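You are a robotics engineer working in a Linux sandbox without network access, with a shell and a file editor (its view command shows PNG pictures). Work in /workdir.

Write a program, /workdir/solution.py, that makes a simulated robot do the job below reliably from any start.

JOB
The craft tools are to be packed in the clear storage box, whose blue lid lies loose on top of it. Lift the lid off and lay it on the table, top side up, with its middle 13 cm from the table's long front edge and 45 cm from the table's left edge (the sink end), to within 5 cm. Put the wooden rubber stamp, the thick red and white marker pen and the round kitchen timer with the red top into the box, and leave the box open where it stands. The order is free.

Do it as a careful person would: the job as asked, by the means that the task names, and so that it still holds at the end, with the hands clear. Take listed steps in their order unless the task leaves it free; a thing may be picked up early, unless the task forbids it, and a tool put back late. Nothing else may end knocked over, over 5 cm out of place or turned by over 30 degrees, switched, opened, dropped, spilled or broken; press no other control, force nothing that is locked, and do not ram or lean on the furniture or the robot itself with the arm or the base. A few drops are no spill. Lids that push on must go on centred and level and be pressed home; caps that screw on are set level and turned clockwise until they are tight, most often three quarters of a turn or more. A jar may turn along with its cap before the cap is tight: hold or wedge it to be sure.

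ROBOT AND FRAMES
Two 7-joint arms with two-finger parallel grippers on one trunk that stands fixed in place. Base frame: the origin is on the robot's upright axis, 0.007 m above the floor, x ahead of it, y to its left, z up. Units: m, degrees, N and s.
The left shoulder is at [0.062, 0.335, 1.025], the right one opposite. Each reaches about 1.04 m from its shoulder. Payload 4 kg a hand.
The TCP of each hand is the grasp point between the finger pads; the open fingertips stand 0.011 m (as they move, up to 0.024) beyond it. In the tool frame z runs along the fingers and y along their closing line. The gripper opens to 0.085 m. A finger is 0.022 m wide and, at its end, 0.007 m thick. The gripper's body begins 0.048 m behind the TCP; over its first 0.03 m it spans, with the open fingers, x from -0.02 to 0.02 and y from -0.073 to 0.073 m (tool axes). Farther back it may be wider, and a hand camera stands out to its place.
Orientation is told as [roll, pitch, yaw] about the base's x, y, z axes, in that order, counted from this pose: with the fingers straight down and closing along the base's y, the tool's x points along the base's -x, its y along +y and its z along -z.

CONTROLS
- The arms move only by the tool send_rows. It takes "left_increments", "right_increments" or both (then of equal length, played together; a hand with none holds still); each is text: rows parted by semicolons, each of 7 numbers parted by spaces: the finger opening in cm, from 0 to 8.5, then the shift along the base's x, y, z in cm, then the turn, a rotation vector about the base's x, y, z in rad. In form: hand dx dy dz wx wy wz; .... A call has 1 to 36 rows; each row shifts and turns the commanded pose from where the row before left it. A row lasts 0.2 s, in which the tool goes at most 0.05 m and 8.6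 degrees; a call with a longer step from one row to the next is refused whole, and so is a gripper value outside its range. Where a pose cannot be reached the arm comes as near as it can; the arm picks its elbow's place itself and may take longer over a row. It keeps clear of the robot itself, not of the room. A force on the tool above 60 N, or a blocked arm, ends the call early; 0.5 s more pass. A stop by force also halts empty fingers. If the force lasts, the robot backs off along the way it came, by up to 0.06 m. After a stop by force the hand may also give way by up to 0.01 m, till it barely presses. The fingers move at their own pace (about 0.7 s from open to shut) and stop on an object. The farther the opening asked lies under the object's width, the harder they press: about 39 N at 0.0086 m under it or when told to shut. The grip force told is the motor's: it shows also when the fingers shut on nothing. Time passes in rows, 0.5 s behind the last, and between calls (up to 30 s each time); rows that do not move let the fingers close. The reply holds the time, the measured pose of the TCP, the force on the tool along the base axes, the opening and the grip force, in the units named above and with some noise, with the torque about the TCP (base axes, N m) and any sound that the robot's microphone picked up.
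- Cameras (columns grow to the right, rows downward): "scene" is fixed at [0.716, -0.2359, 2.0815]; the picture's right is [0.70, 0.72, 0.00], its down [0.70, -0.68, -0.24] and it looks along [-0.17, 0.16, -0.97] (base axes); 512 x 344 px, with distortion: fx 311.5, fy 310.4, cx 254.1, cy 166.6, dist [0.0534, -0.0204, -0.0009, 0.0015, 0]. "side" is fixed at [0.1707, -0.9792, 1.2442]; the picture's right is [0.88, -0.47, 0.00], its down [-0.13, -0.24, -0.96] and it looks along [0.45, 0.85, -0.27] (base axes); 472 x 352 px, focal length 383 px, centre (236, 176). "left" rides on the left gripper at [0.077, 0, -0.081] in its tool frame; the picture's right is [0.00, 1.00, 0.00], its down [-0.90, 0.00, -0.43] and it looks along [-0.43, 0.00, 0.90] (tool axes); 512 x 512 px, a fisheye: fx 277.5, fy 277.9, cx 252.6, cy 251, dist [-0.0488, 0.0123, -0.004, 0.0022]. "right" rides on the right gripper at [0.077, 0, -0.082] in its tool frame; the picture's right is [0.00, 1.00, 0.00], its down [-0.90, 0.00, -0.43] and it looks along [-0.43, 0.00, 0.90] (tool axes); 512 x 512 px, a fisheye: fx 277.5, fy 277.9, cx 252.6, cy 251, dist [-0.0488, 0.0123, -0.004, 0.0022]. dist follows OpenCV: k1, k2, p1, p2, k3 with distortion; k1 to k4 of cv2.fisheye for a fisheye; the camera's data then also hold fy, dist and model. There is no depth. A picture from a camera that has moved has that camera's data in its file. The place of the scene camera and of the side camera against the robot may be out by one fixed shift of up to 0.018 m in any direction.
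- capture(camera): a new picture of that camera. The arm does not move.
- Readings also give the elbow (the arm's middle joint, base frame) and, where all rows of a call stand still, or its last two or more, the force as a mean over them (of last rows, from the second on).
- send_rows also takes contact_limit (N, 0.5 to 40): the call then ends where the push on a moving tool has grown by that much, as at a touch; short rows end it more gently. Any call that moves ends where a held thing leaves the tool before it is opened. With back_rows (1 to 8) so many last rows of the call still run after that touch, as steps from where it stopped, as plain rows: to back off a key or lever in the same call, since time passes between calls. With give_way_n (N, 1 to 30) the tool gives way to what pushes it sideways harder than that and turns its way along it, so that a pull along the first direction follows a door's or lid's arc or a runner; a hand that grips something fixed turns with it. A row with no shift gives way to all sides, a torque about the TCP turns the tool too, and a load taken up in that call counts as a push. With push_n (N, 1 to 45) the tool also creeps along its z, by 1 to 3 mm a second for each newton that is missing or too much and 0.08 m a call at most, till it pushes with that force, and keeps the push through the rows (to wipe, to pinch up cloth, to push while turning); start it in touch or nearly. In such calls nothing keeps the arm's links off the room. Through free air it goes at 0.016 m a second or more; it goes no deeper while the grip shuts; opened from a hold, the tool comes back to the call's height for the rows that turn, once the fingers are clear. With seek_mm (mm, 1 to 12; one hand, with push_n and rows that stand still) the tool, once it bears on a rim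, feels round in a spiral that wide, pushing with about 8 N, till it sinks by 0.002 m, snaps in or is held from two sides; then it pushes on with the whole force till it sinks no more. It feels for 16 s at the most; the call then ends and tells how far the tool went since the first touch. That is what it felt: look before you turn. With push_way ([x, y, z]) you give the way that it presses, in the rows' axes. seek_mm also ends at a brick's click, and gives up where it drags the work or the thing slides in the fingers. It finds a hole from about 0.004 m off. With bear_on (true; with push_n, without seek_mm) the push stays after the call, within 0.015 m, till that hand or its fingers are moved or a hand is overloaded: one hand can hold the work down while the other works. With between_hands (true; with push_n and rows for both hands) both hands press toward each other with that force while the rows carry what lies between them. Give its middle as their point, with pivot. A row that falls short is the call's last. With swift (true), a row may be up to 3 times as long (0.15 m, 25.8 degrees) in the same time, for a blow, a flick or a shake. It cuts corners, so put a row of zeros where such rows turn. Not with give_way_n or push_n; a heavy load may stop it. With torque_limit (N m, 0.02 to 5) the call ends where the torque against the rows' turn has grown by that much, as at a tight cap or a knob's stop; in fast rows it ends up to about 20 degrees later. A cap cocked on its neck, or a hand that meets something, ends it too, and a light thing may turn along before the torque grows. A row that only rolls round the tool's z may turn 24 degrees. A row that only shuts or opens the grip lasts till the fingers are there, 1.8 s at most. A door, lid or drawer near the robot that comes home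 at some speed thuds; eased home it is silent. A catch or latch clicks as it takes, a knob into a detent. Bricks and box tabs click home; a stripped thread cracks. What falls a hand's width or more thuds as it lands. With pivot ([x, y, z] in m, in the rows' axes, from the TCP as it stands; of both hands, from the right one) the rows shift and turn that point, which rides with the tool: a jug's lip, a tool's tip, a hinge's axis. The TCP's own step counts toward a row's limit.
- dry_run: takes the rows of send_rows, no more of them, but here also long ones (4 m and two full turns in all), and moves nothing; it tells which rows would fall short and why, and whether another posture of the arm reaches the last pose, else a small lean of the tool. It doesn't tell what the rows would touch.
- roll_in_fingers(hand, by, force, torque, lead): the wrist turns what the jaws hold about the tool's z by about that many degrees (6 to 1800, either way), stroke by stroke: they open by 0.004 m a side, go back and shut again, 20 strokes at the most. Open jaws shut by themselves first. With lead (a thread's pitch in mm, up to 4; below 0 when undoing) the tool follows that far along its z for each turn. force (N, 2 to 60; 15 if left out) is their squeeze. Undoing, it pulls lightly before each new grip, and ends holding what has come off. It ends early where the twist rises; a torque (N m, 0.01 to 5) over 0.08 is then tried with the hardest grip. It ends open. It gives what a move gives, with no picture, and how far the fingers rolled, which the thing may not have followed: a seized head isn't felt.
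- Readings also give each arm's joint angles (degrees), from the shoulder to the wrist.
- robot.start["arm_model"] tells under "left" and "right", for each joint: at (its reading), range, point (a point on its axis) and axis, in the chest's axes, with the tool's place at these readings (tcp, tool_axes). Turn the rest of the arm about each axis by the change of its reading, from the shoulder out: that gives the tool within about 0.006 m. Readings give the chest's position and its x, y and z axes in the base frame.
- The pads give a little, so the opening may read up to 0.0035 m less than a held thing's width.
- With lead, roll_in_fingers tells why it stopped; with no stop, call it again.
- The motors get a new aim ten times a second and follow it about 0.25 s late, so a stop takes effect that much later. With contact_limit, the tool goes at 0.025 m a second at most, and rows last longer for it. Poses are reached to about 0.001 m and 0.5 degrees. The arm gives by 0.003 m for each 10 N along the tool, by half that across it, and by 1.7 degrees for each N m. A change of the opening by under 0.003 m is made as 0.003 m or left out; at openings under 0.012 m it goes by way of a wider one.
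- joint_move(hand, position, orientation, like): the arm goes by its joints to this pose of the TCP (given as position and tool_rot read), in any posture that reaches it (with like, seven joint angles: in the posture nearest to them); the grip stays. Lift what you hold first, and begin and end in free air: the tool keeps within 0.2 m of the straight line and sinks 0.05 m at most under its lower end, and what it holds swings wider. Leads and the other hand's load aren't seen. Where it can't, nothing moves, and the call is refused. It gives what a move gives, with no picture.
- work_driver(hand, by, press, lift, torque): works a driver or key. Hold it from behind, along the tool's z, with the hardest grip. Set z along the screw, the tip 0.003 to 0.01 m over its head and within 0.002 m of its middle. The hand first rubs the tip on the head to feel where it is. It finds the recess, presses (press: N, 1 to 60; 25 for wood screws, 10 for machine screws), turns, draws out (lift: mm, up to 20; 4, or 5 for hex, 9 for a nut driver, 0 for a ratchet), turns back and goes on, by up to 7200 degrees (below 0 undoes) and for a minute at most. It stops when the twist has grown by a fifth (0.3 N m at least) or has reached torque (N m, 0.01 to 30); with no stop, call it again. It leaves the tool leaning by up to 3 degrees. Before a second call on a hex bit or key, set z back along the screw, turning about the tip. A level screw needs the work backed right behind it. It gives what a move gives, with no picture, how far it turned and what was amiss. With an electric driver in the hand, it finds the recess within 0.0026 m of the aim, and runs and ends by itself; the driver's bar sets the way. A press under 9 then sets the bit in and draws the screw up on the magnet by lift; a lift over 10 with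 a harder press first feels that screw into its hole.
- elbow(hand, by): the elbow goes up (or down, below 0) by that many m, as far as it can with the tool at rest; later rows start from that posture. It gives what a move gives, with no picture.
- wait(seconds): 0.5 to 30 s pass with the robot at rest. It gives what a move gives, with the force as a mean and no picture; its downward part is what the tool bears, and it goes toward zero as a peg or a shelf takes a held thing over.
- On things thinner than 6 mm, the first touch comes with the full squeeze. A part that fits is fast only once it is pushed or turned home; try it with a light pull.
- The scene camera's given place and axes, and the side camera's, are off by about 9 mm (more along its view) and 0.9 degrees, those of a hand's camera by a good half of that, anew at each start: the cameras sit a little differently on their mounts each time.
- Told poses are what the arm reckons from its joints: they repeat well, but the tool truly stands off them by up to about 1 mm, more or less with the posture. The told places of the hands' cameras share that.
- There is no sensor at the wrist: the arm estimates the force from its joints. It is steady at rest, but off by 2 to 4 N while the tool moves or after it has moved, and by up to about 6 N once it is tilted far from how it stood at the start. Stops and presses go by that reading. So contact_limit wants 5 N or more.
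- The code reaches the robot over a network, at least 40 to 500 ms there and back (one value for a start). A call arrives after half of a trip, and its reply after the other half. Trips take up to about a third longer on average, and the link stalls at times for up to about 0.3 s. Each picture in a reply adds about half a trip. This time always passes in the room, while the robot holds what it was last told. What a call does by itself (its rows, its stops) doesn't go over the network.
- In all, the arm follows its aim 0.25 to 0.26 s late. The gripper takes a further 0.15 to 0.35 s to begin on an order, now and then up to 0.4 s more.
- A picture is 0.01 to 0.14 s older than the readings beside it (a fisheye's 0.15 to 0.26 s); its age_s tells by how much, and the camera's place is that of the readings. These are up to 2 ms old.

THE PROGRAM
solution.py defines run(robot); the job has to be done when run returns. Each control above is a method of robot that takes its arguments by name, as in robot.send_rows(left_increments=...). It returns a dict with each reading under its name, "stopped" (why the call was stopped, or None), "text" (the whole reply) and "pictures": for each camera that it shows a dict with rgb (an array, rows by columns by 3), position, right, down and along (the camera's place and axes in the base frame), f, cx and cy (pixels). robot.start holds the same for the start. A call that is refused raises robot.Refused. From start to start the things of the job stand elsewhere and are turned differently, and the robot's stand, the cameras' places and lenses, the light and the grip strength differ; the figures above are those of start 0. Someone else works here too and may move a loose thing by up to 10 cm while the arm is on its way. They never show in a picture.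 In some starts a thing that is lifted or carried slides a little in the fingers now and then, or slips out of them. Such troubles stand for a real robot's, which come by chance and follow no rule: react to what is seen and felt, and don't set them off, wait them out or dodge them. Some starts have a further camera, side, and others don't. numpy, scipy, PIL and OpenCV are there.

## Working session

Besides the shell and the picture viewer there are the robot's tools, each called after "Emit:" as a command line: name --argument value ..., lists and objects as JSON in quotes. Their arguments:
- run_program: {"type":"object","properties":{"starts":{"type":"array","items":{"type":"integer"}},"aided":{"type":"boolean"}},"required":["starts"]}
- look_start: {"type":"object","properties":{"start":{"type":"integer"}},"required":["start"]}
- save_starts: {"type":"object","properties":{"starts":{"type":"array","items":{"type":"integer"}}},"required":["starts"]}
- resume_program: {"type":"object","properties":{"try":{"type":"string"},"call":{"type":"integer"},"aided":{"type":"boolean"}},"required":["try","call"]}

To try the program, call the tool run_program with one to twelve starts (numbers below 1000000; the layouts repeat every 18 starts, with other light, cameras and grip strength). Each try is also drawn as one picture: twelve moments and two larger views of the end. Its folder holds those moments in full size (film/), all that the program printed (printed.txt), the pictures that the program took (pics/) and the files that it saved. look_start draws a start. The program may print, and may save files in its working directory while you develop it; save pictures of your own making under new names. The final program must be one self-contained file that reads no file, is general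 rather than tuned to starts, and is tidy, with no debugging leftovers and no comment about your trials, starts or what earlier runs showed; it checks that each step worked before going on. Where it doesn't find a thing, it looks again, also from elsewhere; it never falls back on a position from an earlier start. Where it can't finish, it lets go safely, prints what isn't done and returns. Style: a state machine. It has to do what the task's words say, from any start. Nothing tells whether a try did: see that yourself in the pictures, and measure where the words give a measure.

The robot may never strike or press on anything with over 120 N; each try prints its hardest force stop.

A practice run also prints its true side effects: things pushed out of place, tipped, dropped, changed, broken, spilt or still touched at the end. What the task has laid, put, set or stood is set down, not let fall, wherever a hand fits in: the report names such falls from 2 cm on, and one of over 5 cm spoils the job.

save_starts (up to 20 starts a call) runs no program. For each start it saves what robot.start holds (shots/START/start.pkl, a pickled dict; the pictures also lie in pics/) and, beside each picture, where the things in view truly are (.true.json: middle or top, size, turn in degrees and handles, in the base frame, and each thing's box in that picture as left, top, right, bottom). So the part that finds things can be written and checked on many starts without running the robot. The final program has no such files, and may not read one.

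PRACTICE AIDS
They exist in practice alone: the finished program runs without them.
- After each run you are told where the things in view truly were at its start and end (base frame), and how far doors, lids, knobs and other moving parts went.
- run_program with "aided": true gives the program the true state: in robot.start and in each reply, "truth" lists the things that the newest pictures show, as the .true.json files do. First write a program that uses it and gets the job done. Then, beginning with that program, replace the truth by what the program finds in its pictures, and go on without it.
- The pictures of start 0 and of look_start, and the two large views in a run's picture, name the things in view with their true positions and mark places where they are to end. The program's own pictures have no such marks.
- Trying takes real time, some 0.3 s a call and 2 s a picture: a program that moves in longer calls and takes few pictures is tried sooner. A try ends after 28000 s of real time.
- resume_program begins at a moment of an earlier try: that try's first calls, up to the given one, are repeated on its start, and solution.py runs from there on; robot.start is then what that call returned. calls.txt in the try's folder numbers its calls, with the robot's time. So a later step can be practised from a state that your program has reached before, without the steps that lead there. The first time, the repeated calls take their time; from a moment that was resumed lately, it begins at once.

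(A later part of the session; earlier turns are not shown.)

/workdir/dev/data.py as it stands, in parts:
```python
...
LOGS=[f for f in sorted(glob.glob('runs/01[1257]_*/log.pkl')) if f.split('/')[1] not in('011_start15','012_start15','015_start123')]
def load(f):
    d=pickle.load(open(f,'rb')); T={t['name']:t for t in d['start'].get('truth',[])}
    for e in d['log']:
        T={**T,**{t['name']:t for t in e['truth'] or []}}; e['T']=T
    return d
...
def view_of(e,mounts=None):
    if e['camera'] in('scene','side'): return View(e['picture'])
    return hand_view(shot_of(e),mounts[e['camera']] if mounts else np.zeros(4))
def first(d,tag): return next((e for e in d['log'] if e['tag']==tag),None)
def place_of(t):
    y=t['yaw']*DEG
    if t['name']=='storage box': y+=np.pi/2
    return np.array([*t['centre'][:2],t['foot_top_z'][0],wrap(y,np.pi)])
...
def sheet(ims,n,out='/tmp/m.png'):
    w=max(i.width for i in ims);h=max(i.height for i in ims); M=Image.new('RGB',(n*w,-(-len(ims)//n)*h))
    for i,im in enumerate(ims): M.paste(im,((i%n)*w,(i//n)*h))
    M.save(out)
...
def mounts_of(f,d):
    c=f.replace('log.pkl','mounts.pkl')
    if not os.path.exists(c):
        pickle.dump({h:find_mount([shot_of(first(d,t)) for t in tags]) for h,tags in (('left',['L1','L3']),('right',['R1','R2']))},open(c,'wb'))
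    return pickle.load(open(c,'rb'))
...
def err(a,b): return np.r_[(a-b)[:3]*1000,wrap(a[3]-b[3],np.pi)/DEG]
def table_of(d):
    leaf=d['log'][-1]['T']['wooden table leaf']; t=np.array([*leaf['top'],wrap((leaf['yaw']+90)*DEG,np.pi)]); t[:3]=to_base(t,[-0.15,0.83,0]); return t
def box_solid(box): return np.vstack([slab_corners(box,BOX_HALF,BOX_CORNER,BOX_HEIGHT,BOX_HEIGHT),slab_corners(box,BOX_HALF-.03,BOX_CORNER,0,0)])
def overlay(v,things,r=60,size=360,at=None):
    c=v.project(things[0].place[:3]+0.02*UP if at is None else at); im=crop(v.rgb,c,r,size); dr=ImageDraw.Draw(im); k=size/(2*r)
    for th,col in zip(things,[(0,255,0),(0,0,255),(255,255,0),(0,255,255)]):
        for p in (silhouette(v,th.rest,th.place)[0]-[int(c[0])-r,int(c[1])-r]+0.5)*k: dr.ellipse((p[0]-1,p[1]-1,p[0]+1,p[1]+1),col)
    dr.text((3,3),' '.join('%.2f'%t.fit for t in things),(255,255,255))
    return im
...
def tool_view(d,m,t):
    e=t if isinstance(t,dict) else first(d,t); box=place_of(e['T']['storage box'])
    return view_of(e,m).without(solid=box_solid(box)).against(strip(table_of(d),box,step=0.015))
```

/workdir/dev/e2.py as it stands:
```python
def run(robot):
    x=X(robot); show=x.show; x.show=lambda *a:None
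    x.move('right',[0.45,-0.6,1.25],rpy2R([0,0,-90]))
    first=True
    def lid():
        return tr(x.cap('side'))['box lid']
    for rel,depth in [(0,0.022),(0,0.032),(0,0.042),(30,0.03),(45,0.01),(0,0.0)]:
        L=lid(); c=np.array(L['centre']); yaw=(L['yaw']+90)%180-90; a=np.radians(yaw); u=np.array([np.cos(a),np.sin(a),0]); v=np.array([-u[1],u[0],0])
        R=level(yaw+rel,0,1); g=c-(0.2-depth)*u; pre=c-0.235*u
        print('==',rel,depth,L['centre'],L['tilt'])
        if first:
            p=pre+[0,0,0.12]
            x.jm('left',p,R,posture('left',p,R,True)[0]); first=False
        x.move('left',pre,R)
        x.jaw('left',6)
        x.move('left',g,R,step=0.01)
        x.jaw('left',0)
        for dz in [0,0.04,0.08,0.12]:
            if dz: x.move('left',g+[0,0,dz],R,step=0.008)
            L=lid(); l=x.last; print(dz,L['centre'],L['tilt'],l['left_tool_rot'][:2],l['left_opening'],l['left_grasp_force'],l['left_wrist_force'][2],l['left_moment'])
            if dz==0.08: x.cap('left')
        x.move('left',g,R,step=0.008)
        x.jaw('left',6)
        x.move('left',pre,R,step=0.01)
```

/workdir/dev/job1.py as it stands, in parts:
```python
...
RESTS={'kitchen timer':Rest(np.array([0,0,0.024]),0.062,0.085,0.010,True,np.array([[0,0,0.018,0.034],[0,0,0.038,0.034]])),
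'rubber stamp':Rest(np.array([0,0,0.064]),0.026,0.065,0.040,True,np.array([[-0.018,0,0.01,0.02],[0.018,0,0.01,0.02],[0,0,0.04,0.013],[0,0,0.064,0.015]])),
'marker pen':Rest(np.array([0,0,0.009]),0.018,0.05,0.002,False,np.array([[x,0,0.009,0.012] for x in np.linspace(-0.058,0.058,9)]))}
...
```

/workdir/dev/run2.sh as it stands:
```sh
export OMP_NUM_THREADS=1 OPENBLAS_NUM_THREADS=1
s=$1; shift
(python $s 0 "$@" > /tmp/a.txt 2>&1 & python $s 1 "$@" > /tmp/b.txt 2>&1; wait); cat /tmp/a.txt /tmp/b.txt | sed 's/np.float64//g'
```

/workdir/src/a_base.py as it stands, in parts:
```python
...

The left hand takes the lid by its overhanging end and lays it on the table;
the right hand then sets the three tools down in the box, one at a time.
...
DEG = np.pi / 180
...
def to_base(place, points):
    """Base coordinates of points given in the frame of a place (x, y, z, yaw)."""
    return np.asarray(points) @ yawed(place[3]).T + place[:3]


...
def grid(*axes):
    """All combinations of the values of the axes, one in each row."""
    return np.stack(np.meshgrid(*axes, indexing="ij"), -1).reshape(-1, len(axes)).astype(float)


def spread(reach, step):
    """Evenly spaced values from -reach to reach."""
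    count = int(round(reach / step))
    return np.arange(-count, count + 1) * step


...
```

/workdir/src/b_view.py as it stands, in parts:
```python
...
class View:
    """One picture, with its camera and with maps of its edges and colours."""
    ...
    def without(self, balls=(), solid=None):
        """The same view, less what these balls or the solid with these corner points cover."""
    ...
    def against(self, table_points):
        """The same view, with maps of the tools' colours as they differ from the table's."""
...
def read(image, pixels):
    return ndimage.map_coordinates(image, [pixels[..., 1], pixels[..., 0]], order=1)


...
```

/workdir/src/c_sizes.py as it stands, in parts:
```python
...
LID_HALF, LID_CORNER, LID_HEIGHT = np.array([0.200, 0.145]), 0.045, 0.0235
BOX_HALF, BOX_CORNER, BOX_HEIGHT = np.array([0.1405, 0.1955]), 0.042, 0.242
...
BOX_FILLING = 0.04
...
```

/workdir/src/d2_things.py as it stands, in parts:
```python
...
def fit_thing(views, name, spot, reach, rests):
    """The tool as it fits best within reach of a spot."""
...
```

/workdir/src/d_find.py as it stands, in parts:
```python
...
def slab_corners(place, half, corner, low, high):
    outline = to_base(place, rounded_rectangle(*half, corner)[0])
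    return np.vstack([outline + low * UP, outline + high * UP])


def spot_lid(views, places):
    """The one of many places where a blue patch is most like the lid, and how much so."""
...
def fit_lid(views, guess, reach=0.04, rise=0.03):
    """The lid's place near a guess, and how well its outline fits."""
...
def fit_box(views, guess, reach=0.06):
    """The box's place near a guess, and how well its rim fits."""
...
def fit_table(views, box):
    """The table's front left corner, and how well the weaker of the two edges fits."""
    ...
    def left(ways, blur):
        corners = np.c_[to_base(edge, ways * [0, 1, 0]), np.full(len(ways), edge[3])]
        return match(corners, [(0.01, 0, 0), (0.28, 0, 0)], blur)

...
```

```bash
cd /workdir && cat > dev/t_rests.py <<'E'
exec(open('dev/data.py').read())
ims=[]
for f in LOGS[int(sys.argv[1])::2]:
    d=load(f); m=mounts_of(f,d); tb=table_of(d); L=d['log']
    for i,e in enumerate(L):
        n=e['tag'][5:]
        if not e['tag'].startswith('near') or 'marker' in n: continue
        t=e['T'][n]; vs=[tool_view(d,m,L[i-1]),tool_view(d,m,e)]; t0=time.time()
        ths=[fit_thing(vs,n,np.r_[t['centre'][:2],tb[2]],0.03,[r]) for r in RESTS[n]]; b=max(ths,key=lambda t:t.fit)
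        print(n[:3],f[9:-8],'tilt',t.get('tilt'),['%.2f'%x.fit for x in ths],'%.1fs'%(time.time()-t0))
        if t.get('tilt',0)>5: ims+=[overlay(vs[0],[b],45,300),overlay(vs[1],[b],80,300)]
if ims: sheet(ims,4,'/tmp/m%s.png'%sys.argv[1])
E
rm -f /tmp/m0.png /tmp/m1.png; bash dev/run2.sh dev/t_rests.py | sort -s -k1,1; ls /tmp/m?.png
```

```text
kit start0 tilt 0 ['0.51', '0.26', '0.08', '0.08', '0.00'] 1.2s
kit start16 tilt 0 ['0.57', '0.40', '-0.01', '0.22', '0.08'] 1.0s
kit start2 tilt 0 ['0.54', '0.24', '0.07', '0.08', '0.03'] 1.1s
kit start4 tilt 0 ['0.57', '0.23', '0.01', '0.17', '0.09'] 1.0s
kit start24 tilt 0 ['0.67', '0.24', '-0.02', '0.11', '0.01'] 1.1s
kit start24 tilt 0 ['0.66', '0.25', '-0.03', '0.11', '-0.00'] 1.0s
kit start24 tilt 0 ['0.67', '0.24', '-0.03', '0.08', '0.01'] 1.1s
kit start26 tilt 0 ['0.71', '0.27', '0.00', '0.10', '0.11'] 1.0s
kit start28 tilt 0 ['0.62', '0.27', '0.02', '0.30', '0.05'] 1.2s
kit start28 tilt 0 ['0.62', '0.25', '0.16', '0.30', '0.04'] 1.0s
kit start30 tilt 0 ['0.64', '0.29', '0.00', '0.13', '0.06'] 1.0s
kit start30 tilt 0 ['0.66', '0.25', '0.01', '0.13', '0.07'] 1.0s
kit start30 tilt 90 ['0.11', '0.13', '0.55', '0.21', '0.15'] 0.9s
kit start30 tilt 52 ['0.12', '0.53', '0.14', '0.19', '0.13'] 0.9s
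kit start35 tilt 0 ['0.55', '0.24', '0.02', '0.15', '0.03'] 1.0s
kit start15 tilt 0 ['0.63', '0.26', '0.00', '0.05', '0.12'] 0.8s
kit start14 tilt 0 ['0.56', '0.31', '0.03', '0.15', '0.12'] 1.0s
kit start1 tilt 0 ['0.62', '0.29', '0.00', '0.22', '0.08'] 1.1s
kit start3 tilt 0 ['0.58', '0.30', '-0.03', '0.22', '0.09'] 1.0s
kit start5 tilt 0 ['0.69', '0.25', '-0.01', '0.22', '0.11'] 1.0s
kit start25 tilt 0 ['0.49', '0.24', '0.08', '0.12', '0.02'] 1.1s
kit start27 tilt 0 ['0.55', '0.25', '0.13', '0.11', '0.13'] 1.1s
kit start29 tilt 0 ['0.54', '0.27', '0.16', '0.20', '0.10'] 1.2s
kit start31 tilt 0 ['0.58', '0.26', '0.08', '0.11', '0.01'] 1.2s
kit start123 tilt 0 ['0.63', '0.26', '-0.00', '0.16', '0.21'] 1.0s
kit start123 tilt 0 ['0.62', '0.24', '-0.01', '0.16', '0.20'] 0.9s
kit start22 tilt 0 ['0.65', '0.26', '-0.01', '0.13', '0.03'] 1.0s
rub start0 tilt 0 ['0.37', '0.15', '0.17', '0.19'] 1.2s
rub start16 tilt 0 ['0.56', '0.15', '0.16', '0.24'] 1.0s
rub start2 tilt 0 ['0.45', '0.13', '0.14', '0.21'] 1.1s
rub start4 tilt 0 ['0.46', '0.14', '0.16', '0.27'] 1.1s
rub start24 tilt 0 ['0.52', '0.17', '0.17', '0.20'] 1.0s
rub start26 tilt 0 ['0.59', '0.15', '0.16', '0.33'] 1.1s
rub start28 tilt 0 ['0.55', '0.20', '0.24', '0.28'] 1.1s
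rub start30 tilt 0 ['0.57', '0.22', '0.21', '0.34'] 1.1s
rub start35 tilt 0 ['0.43', '0.16', '0.20', '0.17'] 1.0s
rub start15 tilt 0 ['0.51', '0.18', '0.15', '0.20'] 1.1s
rub start15 tilt 93 ['0.25', '0.73', '0.29', '0.21'] 1.1s
rub start15 tilt 93 ['0.25', '0.72', '0.28', '0.23'] 1.0s
rub start15 tilt 93 ['0.22', '0.71', '0.29', '0.21'] 1.1s
rub start14 tilt 0 ['0.52', '0.15', '0.24', '0.20'] 1.1s
rub start1 tilt 0 ['0.54', '0.17', '0.18', '0.18'] 1.0s
rub start3 tilt 0 ['0.56', '0.22', '0.29', '0.38'] 1.2s
rub start5 tilt 0 ['0.54', '0.19', '0.21', '0.30'] 1.1s
rub start25 tilt 0 ['0.45', '0.18', '0.17', '0.22'] 1.1s
rub start27 tilt 0 ['0.40', '0.16', '0.15', '0.22'] 1.1s
rub start29 tilt 0 ['0.43', '0.15', '0.22', '0.23'] 1.1s
rub start31 tilt 0 ['0.44', '0.19', '0.14', '0.22'] 1.2s
rub start123 tilt 0 ['0.49', '0.20', '0.21', '0.25'] 1.2s
rub start22 tilt 0 ['0.54', '0.15', '0.21', '0.21'] 1.1s
/tmp/m0.png
```

View /tmp/m0.png

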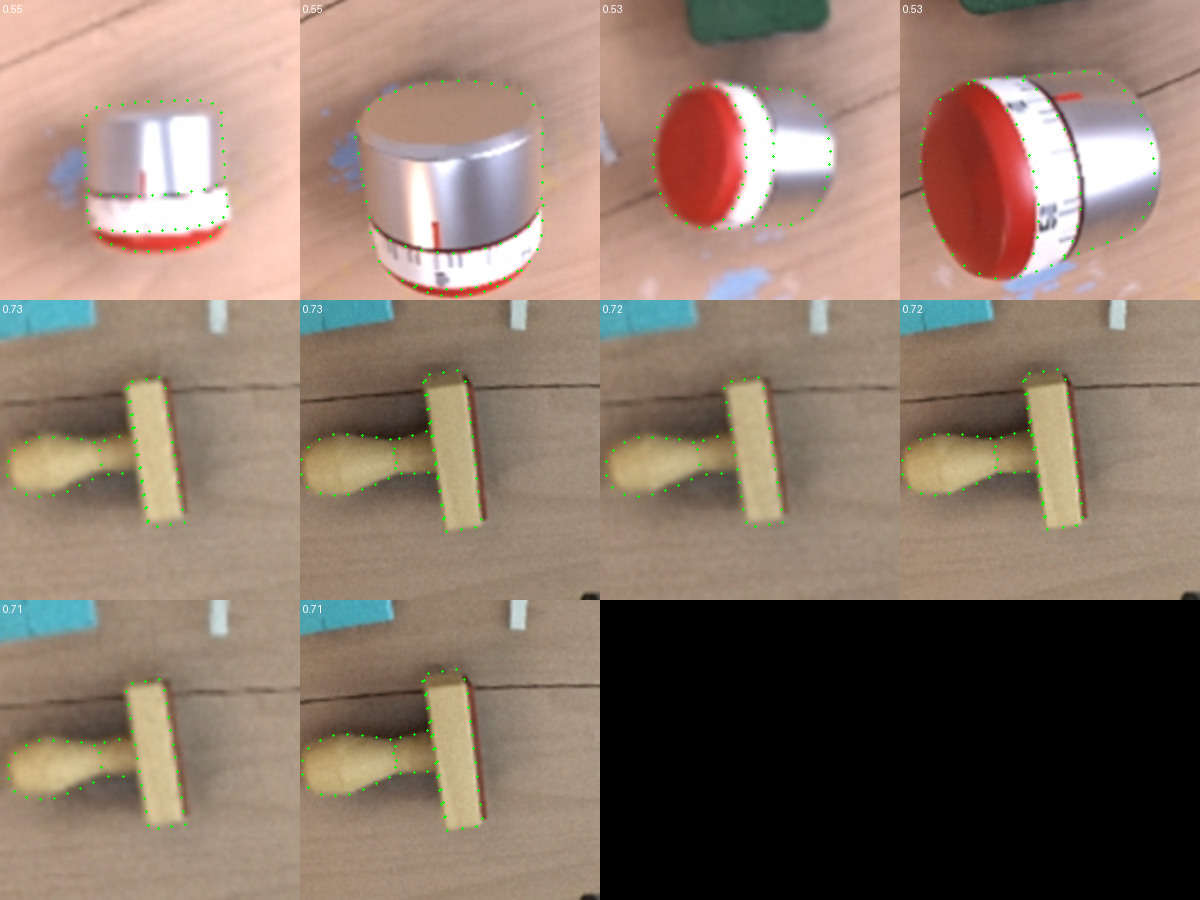

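```bash
cd /workdir && python - <<'E'
s=open('src/d_find.py').read()
s=s.replace("[(0.01, 0, 0), (0.28, 0, 0)]","[(0.01, 0, 0), (0.7, 0, 0)]")
open('src/d_find.py','w').write(s)
E
rm runs/*/mounts.pkl
cat > dev/t_all.py <<'E'
exec(open('dev/data.py').read())
for f in LOGS[int(sys.argv[1])::2]:
    d=load(f); m=mounts_of(f,d); T=first(d,'L1')['T']; lt=place_of(T['box lid']); bt=place_of(T['storage box'])
    sc=View(d['start']['pictures']['scene'])
    g,q0=spot_lid([sc],grid(np.arange(0.35,0.9,0.02),spread(0.5,0.02),[1.02],spread(84*DEG,12*DEG)))
    V={t:view_of(first(d,t),m) for t in('R1','R2','L1','L2','L3','L4','pre','edge','B1','B2','laid','end')}
    vs=[V[t] for t in('R1','L1','L4')]
    l0,q=fit_lid(vs,g); lid,q2=fit_lid([V['pre'],V['edge']],l0,0.01,0.01)
    box,qb=fit_box([v.without(solid=slab_corners(lid,LID_HALF,LID_CORNER,0,LID_HEIGHT)) for v in vs],lid-[0,0,BOX_HEIGHT,0])
    solid=np.vstack([slab_corners(lid,LID_HALF,LID_CORNER,0,LID_HEIGHT),box_solid(box)])
    tb,qt=fit_table([V[t].without(solid=solid) for t in ('R1','R2','L1','L2','L3')],box)
    b2,qb2=fit_box([V['B1'],V['B2']],box,0.02)
    l3t=place_of(first(d,'laid')['T']['box lid']); l3,q3=fit_lid([V['laid']],l3t+[.01,-.01,0,.03],0.04,0)
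    print(f[9:-8],'%.2f'%q0,err(l0,lt),'%.2f'%q,err(lid,lt),'%.2f'%q2,'box',err(box,bt),'%.2f'%qb,err(b2,place_of(first(d,'B1')['T']['storage box'])),'%.2f'%qb2,'tab',err(tb,table_of(d))[:2],'%.2f %.2f'%qt,'laid',err(l3,l3t)[:2],'%.2f'%q3)
    out=[]
    for n in RESTS:
        e=first(d,'done '+n)
        if e is None: continue
        tr=place_of(e['T'][n]); spot=np.r_[tr[:2]+0.005,bt[2]+BOX_FILLING]; ply=to_base(bt,grid(spread(.06,.01),spread(.1,.01),[BOX_FILLING]))
        for v in (view_of(e,m),V['end']):
            th=fit_thing([v.against(ply)],n,spot,0.03,RESTS[n][:1]); out.append('%s %.0f %.2f'%(n[:3],np.hypot(*err(th.place,tr)[:2]),th.fit))
    print('IN',f[9:-8],out)
E
bash dev/run2.sh dev/t_all.py | sort -s -k1,1 | sed 's/  */ /g'
```

```text
IN start0 ['mar 3 0.54', 'mar 4 0.62', 'kit 1 0.48', 'kit 5 0.84', 'rub 1 0.32', 'rub 5 0.27']
IN start16 ['mar 1 0.60', 'mar 2 0.70', 'kit 1 0.56', 'kit 2 0.74', 'rub 1 0.57', 'rub 3 0.49']
IN start2 ['mar 1 0.65', 'mar 2 0.71', 'kit 2 0.56', 'kit 2 0.48', 'rub 1 0.42', 'rub 5 0.30']
IN start4 ['mar 2 0.50', 'mar 2 0.69', 'kit 1 0.53', 'kit 1 0.44', 'rub 1 0.42', 'rub 3 0.38']
IN start24 ['mar 1 0.64', 'mar 4 0.74', 'kit 2 0.57', 'kit 2 0.42', 'rub 1 0.48', 'rub 2 0.51']
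IN start26 ['mar 1 0.56', 'mar 4 0.72', 'kit 1 0.67', 'kit 3 0.52', 'rub 3 0.49', 'rub 3 0.45']
IN start28 ['mar 1 0.62', 'mar 1 0.73', 'kit 1 0.45', 'kit 1 0.64', 'rub 1 0.52', 'rub 2 0.38']
IN start30 ['mar 2 0.54', 'mar 2 0.72', 'kit 11 0.11', 'kit 18 0.13', 'rub 2 0.55', 'rub 1 0.42']
IN start35 ['mar 1 0.60', 'mar 2 0.71', 'kit 0 0.60', 'kit 2 0.50', 'rub 1 0.46', 'rub 3 0.46']
IN start15 ['mar 3 0.65', 'mar 1 0.75', 'kit 2 0.51', 'kit 2 0.45', 'rub 35 0.00', 'rub 38 0.14']
IN start14 ['mar 2 0.52', 'mar 3 0.45', 'kit 0 0.60', 'kit 6 0.53', 'rub 1 0.40', 'rub 4 0.37']
IN start1 ['mar 1 0.55', 'mar 2 0.71', 'kit 1 0.44', 'kit 1 0.58', 'rub 3 0.42', 'rub 2 0.25']
IN start3 ['mar 2 0.64', 'mar 2 0.64', 'kit 1 0.52', 'kit 1 0.51', 'rub 1 0.60', 'rub 1 0.29']
IN start5 ['mar 2 0.56', 'mar 4 0.72', 'kit 0 0.55', 'kit 2 0.44', 'rub 2 0.39', 'rub 4 0.40']
IN start25 ['mar 1 0.60', 'mar 3 0.69', 'kit 2 0.53', 'kit 2 0.44', 'rub 1 0.40', 'rub 3 0.49']
IN start27 ['mar 2 0.69', 'mar 5 0.69', 'kit 1 0.53', 'kit 3 0.44', 'rub 0 0.36', 'rub 3 0.33']
IN start29 ['mar 1 0.50', 'mar 3 0.69', 'kit 0 0.50', 'kit 4 0.56', 'rub 2 0.48', 'rub 3 0.30']
IN start31 ['mar 1 0.48', 'mar 3 0.67', 'kit 1 0.68', 'kit 3 0.54', 'rub 1 0.46', 'rub 2 0.26']
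IN start123 ['mar 1 0.59', 'mar 3 0.68', 'kit 0 0.53', 'kit 2 0.44', 'rub 2 0.45', 'rub 4 0.40']
IN start22 ['mar 1 0.56', 'mar 3 0.73', 'kit 1 0.51', 'kit 3 0.66', 'rub 1 0.49', 'rub 3 0.39']
start0 0.98 [ 2. -2. 2. 0.2] 0.58 [ 0. -0.5 0. 0.8] 0.34 box [ 2.8 -1.5 0. -0.1] 0.11 [ 2. -2.2 0. -0. ] 0.24 tab [ 2.7 -0.9] 0.67 0.64 laid [1. 0.] 0.70
start1 0.98 [ 1.5 1. -0.5 -0.1] 0.58 [ 1.5 4. -0.5 1.8] 0.23 box [ 2. 0.3 -0.5 -0.6] 0.11 [-0.2 -0.5 -0.5 0. ] 0.22 tab [10.4 4. ] 0.75 0.45 laid [0.5 5.5] 0.50
start123 0.86 [ 1.5 -0.5 1.5 -0.3] 0.46 [-1. 0. 1. -0.3] 0.48 box [ 0.8 -1.5 1. -1.1] 0.10 [ 1.5 -0.5 1. -0.6] 0.23 tab [ 6.1 -0.8] 0.71 0.54 laid [1.5 1. ] 0.61
start14 0.97 [-0.5 0.5 -1.5 -0.1] 0.48 [-0.5 -3.5 0. -0.7] 0.29 box [-3.7 0.3 0. -0.8] 0.10 [ 0.5 -1. 0. 0. ] 0.26 tab [-6.8 -1. ] 0.56 0.40 laid [-2. -2.5] 0.66
start15 0.94 [ 1.5 -0.5 0.5 -0.3] 0.56 [ 0.5 2. 1. -0.2] 0.53 box [ 2. -0.5 1. -0.7] 0.12 [0.5 0. 1. 0.2] 0.22 tab [7.9 0.8] 0.70 0.58 laid [1. 2.5] 0.69
start16 0.94 [1. 0.5 2.5 0.1] 0.59 [0. 1.5 0.5 0.5] 0.38 box [ 2.5 0. -0.5 0.2] 0.10 [ 0.8 -0.2 -0.5 -0.2] 0.22 tab [ 3. -3.3] 0.67 0.55 laid [3. 1.] 0.72
start2 1.00 [1.5 0.5 2.5 0.1] 0.55 [ 2.5 4. -3.5 1. ] 0.31 box [ 2.3 1.5 -3.5 -0.1] 0.10 [ 0.3 -0.2 -3.5 0.4] 0.18 tab [7.8 5.8] 0.70 0.55 laid [0.5 7.5] 0.59
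start22 0.97 [-1. -2. 1. -0.1] 0.57 [-1. 2.5 1. 0.2] 0.59 box [-1. -2. 1. -0.2] 0.13 [ 0.3 -2.5 1. -0.5] 0.17 tab [-3.6 -9.7] 0.68 0.37 laid [10. 1.] 0.67
start24 0.99 [-1. -0.5 -1.5 0. ] 0.58 [ 4. 3.5 -3.5 0.3] 0.30 box [-0.2 0.2 -3.5 0.2] 0.14 [ 0.5 11. -3.5 -0. ] 0.19 tab [0.9 2.4] 0.62 0.64 laid [-1. 0.] 0.68
start25 0.99 [ 1. 1. 0. -0.1] 0.45 [-0.5 -0.5 0. -0.4] 0.33 box [ 3.8 1. 0. -0.3] 0.11 [3.5 1.8 0. 0. ] 0.20 tab [-1.4 1. ] 0.54 0.60 laid [-1. 0.] 0.64
start26 0.85 [-2.5 -1. -2.5 0.3] 0.51 [ 4.5 -9. -1.5 4. ] 0.30 box [-2. 0.3 -1.5 -0.2] 0.11 [-2.7 -1.7 -1.5 0.3] 0.25 tab [2.7 1.8] 0.67 0.61 laid [-0.5 -1.5] 0.73
start27 0.99 [ 1.5 -1. 3. 0.3] 0.55 [16. 5. -1. 0.6] 0.39 box [ 2. -1.3 -1. -0.8] 0.11 [ 1.3 -0.3 -1. 0.6] 0.17 tab [-2. 1.6] 0.63 0.55 laid [2. 2.5] 0.79
start28 0.95 [ 0.5 0. -0.5 0. ] 0.57 [ 1. 0. 0. -0.1] 0.36 box [ 1. 1.3 -0. -0.1] 0.09 [-0.5 0.3 -0. 0.1] 0.26 tab [7.8 4.2] 0.63 0.56 laid [0.5 1. ] 0.74
start29 0.99 [ 0.5 -1. -0.5 0.5] 0.49 [ 0. 0.5 -0. 0.9] 0.34 box [ 1. -2.5 -0. 0.8] 0.08 [ 1.5 -4. -0. -0. ] 0.29 tab [-5.2 -3.3] 0.74 0.71 laid [ 2. -1.] 0.72
start3 1.00 [ 0. 0.5 -0.5 -0.3] 0.50 [11.5 5. -1. 0. ] 0.37 box [ 1.5 -0.2 -1. 0.1] 0.09 [-0.2 -0.2 -1. 0. ] 0.23 tab [3.3 2.1] 0.70 0.61 laid [1.5 1.5] 0.76
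start30 0.95 [ 1. -0.5 0. -0.1] 0.53 [0. 2.5 0. 0.6] 0.36 box [ 0.8 -0.8 -0. -0.4] 0.14 [-0.2 -1.5 -0. -0. ] 0.21 tab [12.6 5.6] 0.59 0.46 laid [1. 3.5] 0.70
start31 0.94 [ 2.5 -0.5 2.5 -0.6] 0.57 [12.5 1. -1.5 -0.1] 0.35 box [ 7.8 -2.3 -1.5 -2.3] 0.08 [ 1.3 -0.5 -1.5 -0.6] 0.19 tab [12.7 3.9] 0.68 0.68 laid [1.5 3. ] 0.61
start35 1.00 [ 1.5 1. 1. -0.7] 0.49 [ 3. 7.5 -3. -0.1] 0.26 box [ 1.3 0.5 -3. -1. ] 0.11 [-0.7 7.2 -3. -0.7] 0.20 tab [-0.9 7.3] 0.53 0.15 laid [-2.5 5. ] 0.47
start4 0.86 [-2. 1. -0.5 0. ] 0.46 [ 4.5 -5. -0.5 -1.3] 0.31 box [-2. 0.8 -0.5 -0.8] 0.13 [ 0. 2. -0.5 -0.7] 0.22 tab [-11.2 0.2] 0.75 0.72 laid [-2. -3.] 0.73
start5 0.91 [0. 0. 1. 0.4] 0.49 [-0.5 -2. -0.5 0. ] 0.30 box [ 1.8 1. -0.5 0.5] 0.11 [ 1. -0.3 -0.5 0.3] 0.17 tab [0.8 0.6] 0.67 0.53 laid [-0.5 0. ] 0.74
```

```bash
cd /workdir && cat > dev/t_box2.py <<'E'
exec(open('dev/data.py').read())
for f in LOGS[int(sys.argv[1])::2]:
    d=load(f); m=mounts_of(f,d); out=[]
    for n in RESTS:
        e=first(d,'carry '+n)
        if e is None: continue
        bt=place_of(e['T']['storage box']); v=view_of(e,m); b,q=fit_box([v],bt+[.003,.003,0,0],0.015); b2,q2=fit_box([v],bt+[.04,.05,0,0],0.015);b3,q3=fit_box([v],bt+[.0,.05,0,0],0.015)
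        out+=[err(b,bt)[[0,1,3]],'%.2f/%.2f/%.2f'%(q,q2,q3)]
    e=first(d,'draw')
    if e: out+=['DRAW',err(place_of(e['T']['box lid']),place_of(first(d,'edge')['T']['box lid'])),[l for l in open(f.replace('log.pkl','printed.txt')) if 'overhang' in l][0].split()[2][:6]]
    print(f[9:-8],*out,[first(d,t)['read']['left_opening'] for t in('lift','carry')])
E
bash dev/run2.sh dev/t_box2.py | sed 's/  */ /g'; grep -h -E "^[0-9]+ (grip|lift|carry|lay|draw) l" runs/017_start22/printed.txt runs/015_start27/printed.txt | cut -c1-170;  grep -h -E "^[0-9]+ (down|put)" runs/017_start22/printed.txt | cut -c1-220
```

```text
start0 [3.5 0.8 0.3] 0.27/0.08/0.12 [-11.8 5.3 -2. ] 0.12/0.10/0.13 [4. 1.3 1. ] 0.19/0.10/0.09 [0.0268, 0.0268]
start16 [10.5 2.5 -0.1] 0.24/0.23/0.20 [ 0.5 8.3 -1.1] 0.22/0.08/0.15 [0.2 1.5 0.4] 0.18/0.11/0.08 [0.0261, 0.0261]
start2 [-2. 2.3 0.8] 0.26/0.06/0.18 [-2.5 2.3 0.4] 0.17/0.12/0.11 [0.2 1. 0.1] 0.26/0.07/0.13 DRAW [-35. 1. 0. 0.] 0.0344 [0.0249, 0.0249]
start4 [-2.5 1.5 -0.2] 0.26/0.06/0.14 [14.5 -4.2 -0.1] 0.14/0.05/0.06 [ 0.5 2. -0.3] 0.21/0.04/0.14 DRAW [-33. 12. 0. 2.] 0.0347 [0.0263, 0.0255]
start24 [-0.5 0.5 0.1] 0.22/0.07/0.17 [-2.5 0.3 0.6] 0.22/0.08/0.06 [-8.3 0.5 1.1] 0.21/0.08/0.16 DRAW [-34. 4. 0. 0.] 0.0345 [0.0264, 0.0239]
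start26 [-1. -3.7 0.1] 0.21/0.09/0.17 [2. 0. 0.5] 0.19/0.07/0.09 [-1. 0.8 1. ] 0.22/0.09/0.17 DRAW [-34. 8. 0. 0.] 0.0348 [0.0265, 0.0265]
start28 [ 0.2 -0.3 0.6] 0.25/0.07/0.12 [ 3.8 -3.3 -2.2] 0.14/0.06/0.09 [0.5 1. 0.1] 0.19/0.12/0.09 [0.0244, 0.0244]
start30 [-0.5 -0.5 0.1] 0.27/0.06/0.16 [-0.2 1. 0.7] 0.23/0.08/0.10 [0. 0.5 0.3] 0.19/0.08/0.08 DRAW [-32. 3. 0. 0.] 0.0319 [0.026, 0.0253]
start35 [-1.5 5.7 -0.4] 0.22/0.11/0.18 [-1.5 0.3 -0.4] 0.13/0.13/0.08 [ 0.5 0.8 -0.8] 0.26/0.06/0.11 DRAW [-35. -3. 0. 0.] 0.0345 [0.0268, 0.0264]
start15 [0.2 3.3 0.6] 0.19/0.08/0.12 [-3. 1. 0.9] 0.16/0.12/0.08 [3.5 2.8 0.4] 0.22/0.08/0.09 [0.0226, 0.0226]
start14 [ 0.2 -0.3 -0.2] 0.33/0.18/0.11 [0.2 0.8 0.6] 0.30/0.11/0.15 [ 1. -10.5 0.7] 0.21/0.06/0.17 DRAW [-33. 7. 0. 2.] 0.0331 [0.024, 0.024]
start1 [-0.5 0.3 0.5] 0.23/0.16/0.17 [-1. -0.8 0.1] 0.17/0.15/0.07 [ 0. -1. -0.4] 0.20/0.13/0.17 [0.0269, 0.0269]
start3 [ 0.5 1.7 -0.1] 0.18/0.14/0.14 [2. 3. 0.1] 0.16/0.09/0.11 [-1. -1. 0.1] 0.16/0.08/0.10 [0.0263, 0.0263]
start5 [-1. 2.5 0.4] 0.27/0.12/0.16 [10. -0.2 0.4] 0.16/0.14/0.13 [-1.2 1.8 1. ] 0.18/0.06/0.11 [0.0268, 0.0268]
start25 [ 1. 2.7 -0.1] 0.24/0.12/0.15 [14. -0.8 -0.7] 0.16/0.10/0.13 [ 0.5 -1.3 -0.9] 0.18/0.07/0.10 [0.0267, 0.0267]
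start27 [-0.8 3.3 0.4] 0.20/0.15/0.09 [9.8 1.3 0.6] 0.16/0.15/0.11 [18. 1.5 0.1] 0.15/0.13/0.09 [0.0265, 0.0265]
start29 [ 1. -1.3 0.3] 0.32/0.12/0.15 [-1. 9.5 0.2] 0.16/0.09/0.14 [-2. -5.8 -0.1] 0.23/0.09/0.19 DRAW [-34. -4. 0. 0.] 0.0342 [0.0258, 0.0258]
start31 [ 5.5 0. -0.8] 0.21/0.09/0.14 [ 1.8 1. -0.9] 0.27/0.05/0.09 [ 1.5 -1.3 -0.5] 0.22/0.05/0.11 [0.0265, 0.0265]
start123 [-1.8 2. -1.1] 0.22/0.07/0.13 [-1. -1.3 -0.6] 0.21/0.12/0.13 [ 0.5 1.5 -0.8] 0.23/0.09/0.14 [0.024, 0.0235]
start22 [ 0.8 2. -0.2] 0.29/0.08/0.21 [11.2 -0.5 0.4] 0.19/0.07/0.09 [-0.8 -3.5 0.2] 0.18/0.06/0.15 DRAW [-33. 6. 0. 0.] 0.0347 [0.0256, 0.0256]
19 draw l 45.1 [0.4314, 0.027, 1.0241] F [2.9, -4.7, -0.9] 0.0851 0.1 [0.631, 0.019, 1.024] 172.0 0  
20 draw l 47.3 [0.4317, 0.0268, 1.0254] F [1.7, -5.2, 1.5] 0.023 29.0 [0.631, 0.019, 1.024] 172.0 0  
21 draw l 49.0 [0.3992, 0.0324, 1.0251] F [4.2, -5.2, 4.6] 0.023 28.6 [0.598, 0.025, 1.024] 172.0 0  
22 draw l 51.0 [0.3992, 0.0324, 1.0252] F [2.5, -5.1, -1.2] 0.0605 0.0 [0.598, 0.025, 1.024] 172.0 0  
24 grip l 53.1 [0.4408, 0.0366, 1.0204] F [2.2, -5.9, -0.5] 0.0605 0.1 [0.598, 0.025, 1.024] 172.0 0  
25 grip l 54.7 [0.4402, 0.0368, 1.0249] F [1.3, -5.5, 6.7] 0.0256 20.4 [0.598, 0.025, 1.027] 172.0 1  
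26 lift l 58.3 [0.4406, 0.0361, 1.1718] F [3.4, -4.7, -4.3] 0.0256 20.1 [0.599, 0.023, 1.171] 172.0 0  
28 carry l 64.5 [0.4347, 0.5454, 1.176] F [2.2, -6.8, -1.9] 0.0256 20.5 [0.594, 0.532, 1.171] 171.0 1  
29 carry l 67.7 [0.435, 0.5107, 0.9227] F [1.2, -6.3, -3.1] 0.0256 20.4 [0.594, 0.496, 0.917] 171.0 2  
31 carry l 70.5 [0.4355, 0.5109, 0.8235] F [2.2, -5.0, -1.4] 0.025 20.5 [0.595, 0.496, 0.803] 171.0 6  
32 lay l 73.1 [0.4319, 0.5117, 0.7829] F [-5.0, -3.4, -0.2] 0.025 20.5 [0.593, 0.496, 0.782] 171.0 0  
33 lay l 75.0 [0.4319, 0.5118, 0.7825] F [2.3, -4.5, -0.7] 0.0605 0.1 [0.593, 0.496, 0.782] 171.0 0  
34 lay l 77.0 [0.3499, 0.5238, 0.7835] F [1.3, -5.4, -2.0] 0.0605 0.1 [0.593, 0.496, 0.782] 171.0 0  
35 lay l 79.9 [0.3503, 0.6038, 1.0704] F [0.5, -3.7, -1.6] 0.0605 0.1 [0.593, 0.496, 0.782] 171.0 0  
19 grip l 54.1 [0.4495, 0.0435, 1.0352] F [-0.1, -2.8, -3.1] 0.0605 0.0 [0.605, 0.057, 1.035] 5.0 0  
20 grip l 56.2 [0.4491, 0.0432, 1.0372] F [-1.6, -2.8, 0.6] 0.0265 20.7 [0.605, 0.057, 1.035] 5.0 0  
21 lift l 60.1 [0.4494, 0.0434, 1.1857] F [-0.8, -2.6, -6.1] 0.0265 20.8 [0.605, 0.057, 1.182] 5.0 1  
23 carry l 68.4 [0.3708, 0.5595, 1.1895] F [-0.2, -2.3, -6.1] 0.0265 20.6 [0.526, 0.535, 1.185] -9.0 1  
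24 carry l 71.8 [0.371, 0.5252, 0.9349] F [-0.9, -3.5, -6.6] 0.0265 20.5 [0.526, 0.5, 0.932] -9.0 1  
26 carry l 75.5 [0.3695, 0.5255, 0.835] F [-0.2, -2.1, -5.2] 0.0265 20.7 [0.525, 0.502, 0.832] -8.0 1  
27 lay l 78.4 [0.3706, 0.5253, 0.7965] F [-0.9, -3.1, -6.8] 0.0265 20.2 [0.526, 0.5, 0.795] -9.0 0  
28 lay l 80.2 [0.3707, 0.5251, 0.7965] F [-1.6, -3.4, -4.0] 0.0598 0.0 [0.526, 0.5, 0.793] -9.0 0  
29 lay l 82.5 [0.2862, 0.5385, 0.7958] F [-0.8, -3.0, -3.5] 0.0598 0.1 [0.526, 0.5, 0.793] -9.0 0  
30 lay l 86.4 [0.2867, 0.6189, 1.0804] F [0.5, -2.9, -2.6] 0.0598 0.0 [0.526, 0.5, 0.793] -9.0 0  
46 down marker pen r 97.8 [0.5809, -0.6217, 0.7956] F [1.7, 1.3, 0.4] 0.0499 0.1 [0.581, -0.622, 0.779] 27.0 0  
47 down marker pen r 99.3 [0.5809, -0.6217, 0.7959] F [1.8, 1.3, 0.3] 0.0163 28.8 [0.582, -0.623, 0.779] 27.0 0  
54 put marker pen r 116.1 [0.6122, 0.0221, 0.8356] F [0.4, 0.3, -0.2] 0.0163 29.4 [0.614, 0.022, 0.819] 67.0 0 stopped in row 10 (right hand): the force on the tool changed by as much as was asked; the 
55 put marker pen r 117.5 [0.6118, 0.0212, 0.8353] F [0.3, 0.7, -0.6] 0.0365 0.1 [0.613, 0.021, 0.819] 67.0 0  
56 put marker pen r 119.2 [0.6101, 0.0232, 0.9215] F [-1.8, 1.2, 0.0] 0.0365 0.1 [0.613, 0.021, 0.819] 67.0 0  
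64 down kitchen timer r 134.6 [0.7225, -0.4814, 0.7966] F [0.7, 1.6, -0.8] 0.0851 0.0 [0.722, -0.481, 0.787] 143.0 0  
65 down kitchen timer r 136.7 [0.7225, -0.4814, 0.7967] F [0.7, 1.3, -1.0] 0.0611 28.7 [0.722, -0.481, 0.787] 143.0 0  
72 put kitchen timer r 152.3 [0.639, -0.0626, 0.8361] F [0.9, 1.5, 0.7] 0.0611 28.1 [0.64, -0.063, 0.827] -77.0 0 stopped in row 10 (right hand): the force on the tool changed by as much as was asked; the 
73 put kitchen timer r 153.7 [0.639, -0.0627, 0.8361] F [1.2, 1.7, 0.4] 0.0806 0.1 [0.64, -0.063, 0.827] -77.0 0  
74 put kitchen timer r 155.4 [0.6398, -0.0615, 0.9216] F [1.2, 0.9, 0.5] 0.0806 0.0 [0.64, -0.063, 0.827] -77.0 0  
82 down rubber stamp r 171.9 [0.6853, -0.2498, 0.8343] F [0.1, 2.6, 0.3] 0.0653 0.0 [0.685, -0.25, 0.809] -97.0 0  
83 down rubber stamp r 174.3 [0.6856, -0.2494, 0.8344] F [0.0, 2.3, 0.3] 0.0253 28.7 [0.686, -0.249, 0.809] -98.0 0  
90 put rubber stamp r 188.8 [0.5839, 0.1069, 0.8742] F [-0.1, 1.2, 2.0] 0.0253 28.4 [0.584, 0.107, 0.849] -118.0 0 stopped in row 10 (right hand): the force on the tool changed by as much as was asked; the 
91 put rubber stamp r 190.1 [0.5839, 0.1069, 0.8742] F [-0.1, 1.5, 1.3] 0.0445 0.1 [0.584, 0.107, 0.849] -118.0 0  
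92 put rubber stamp r 191.9 [0.5831, 0.1065, 0.9588] F [1.2, 1.5, -0.6] 0.0445 0.1 [0.584, 0.107, 0.849] -118.0 0  
```

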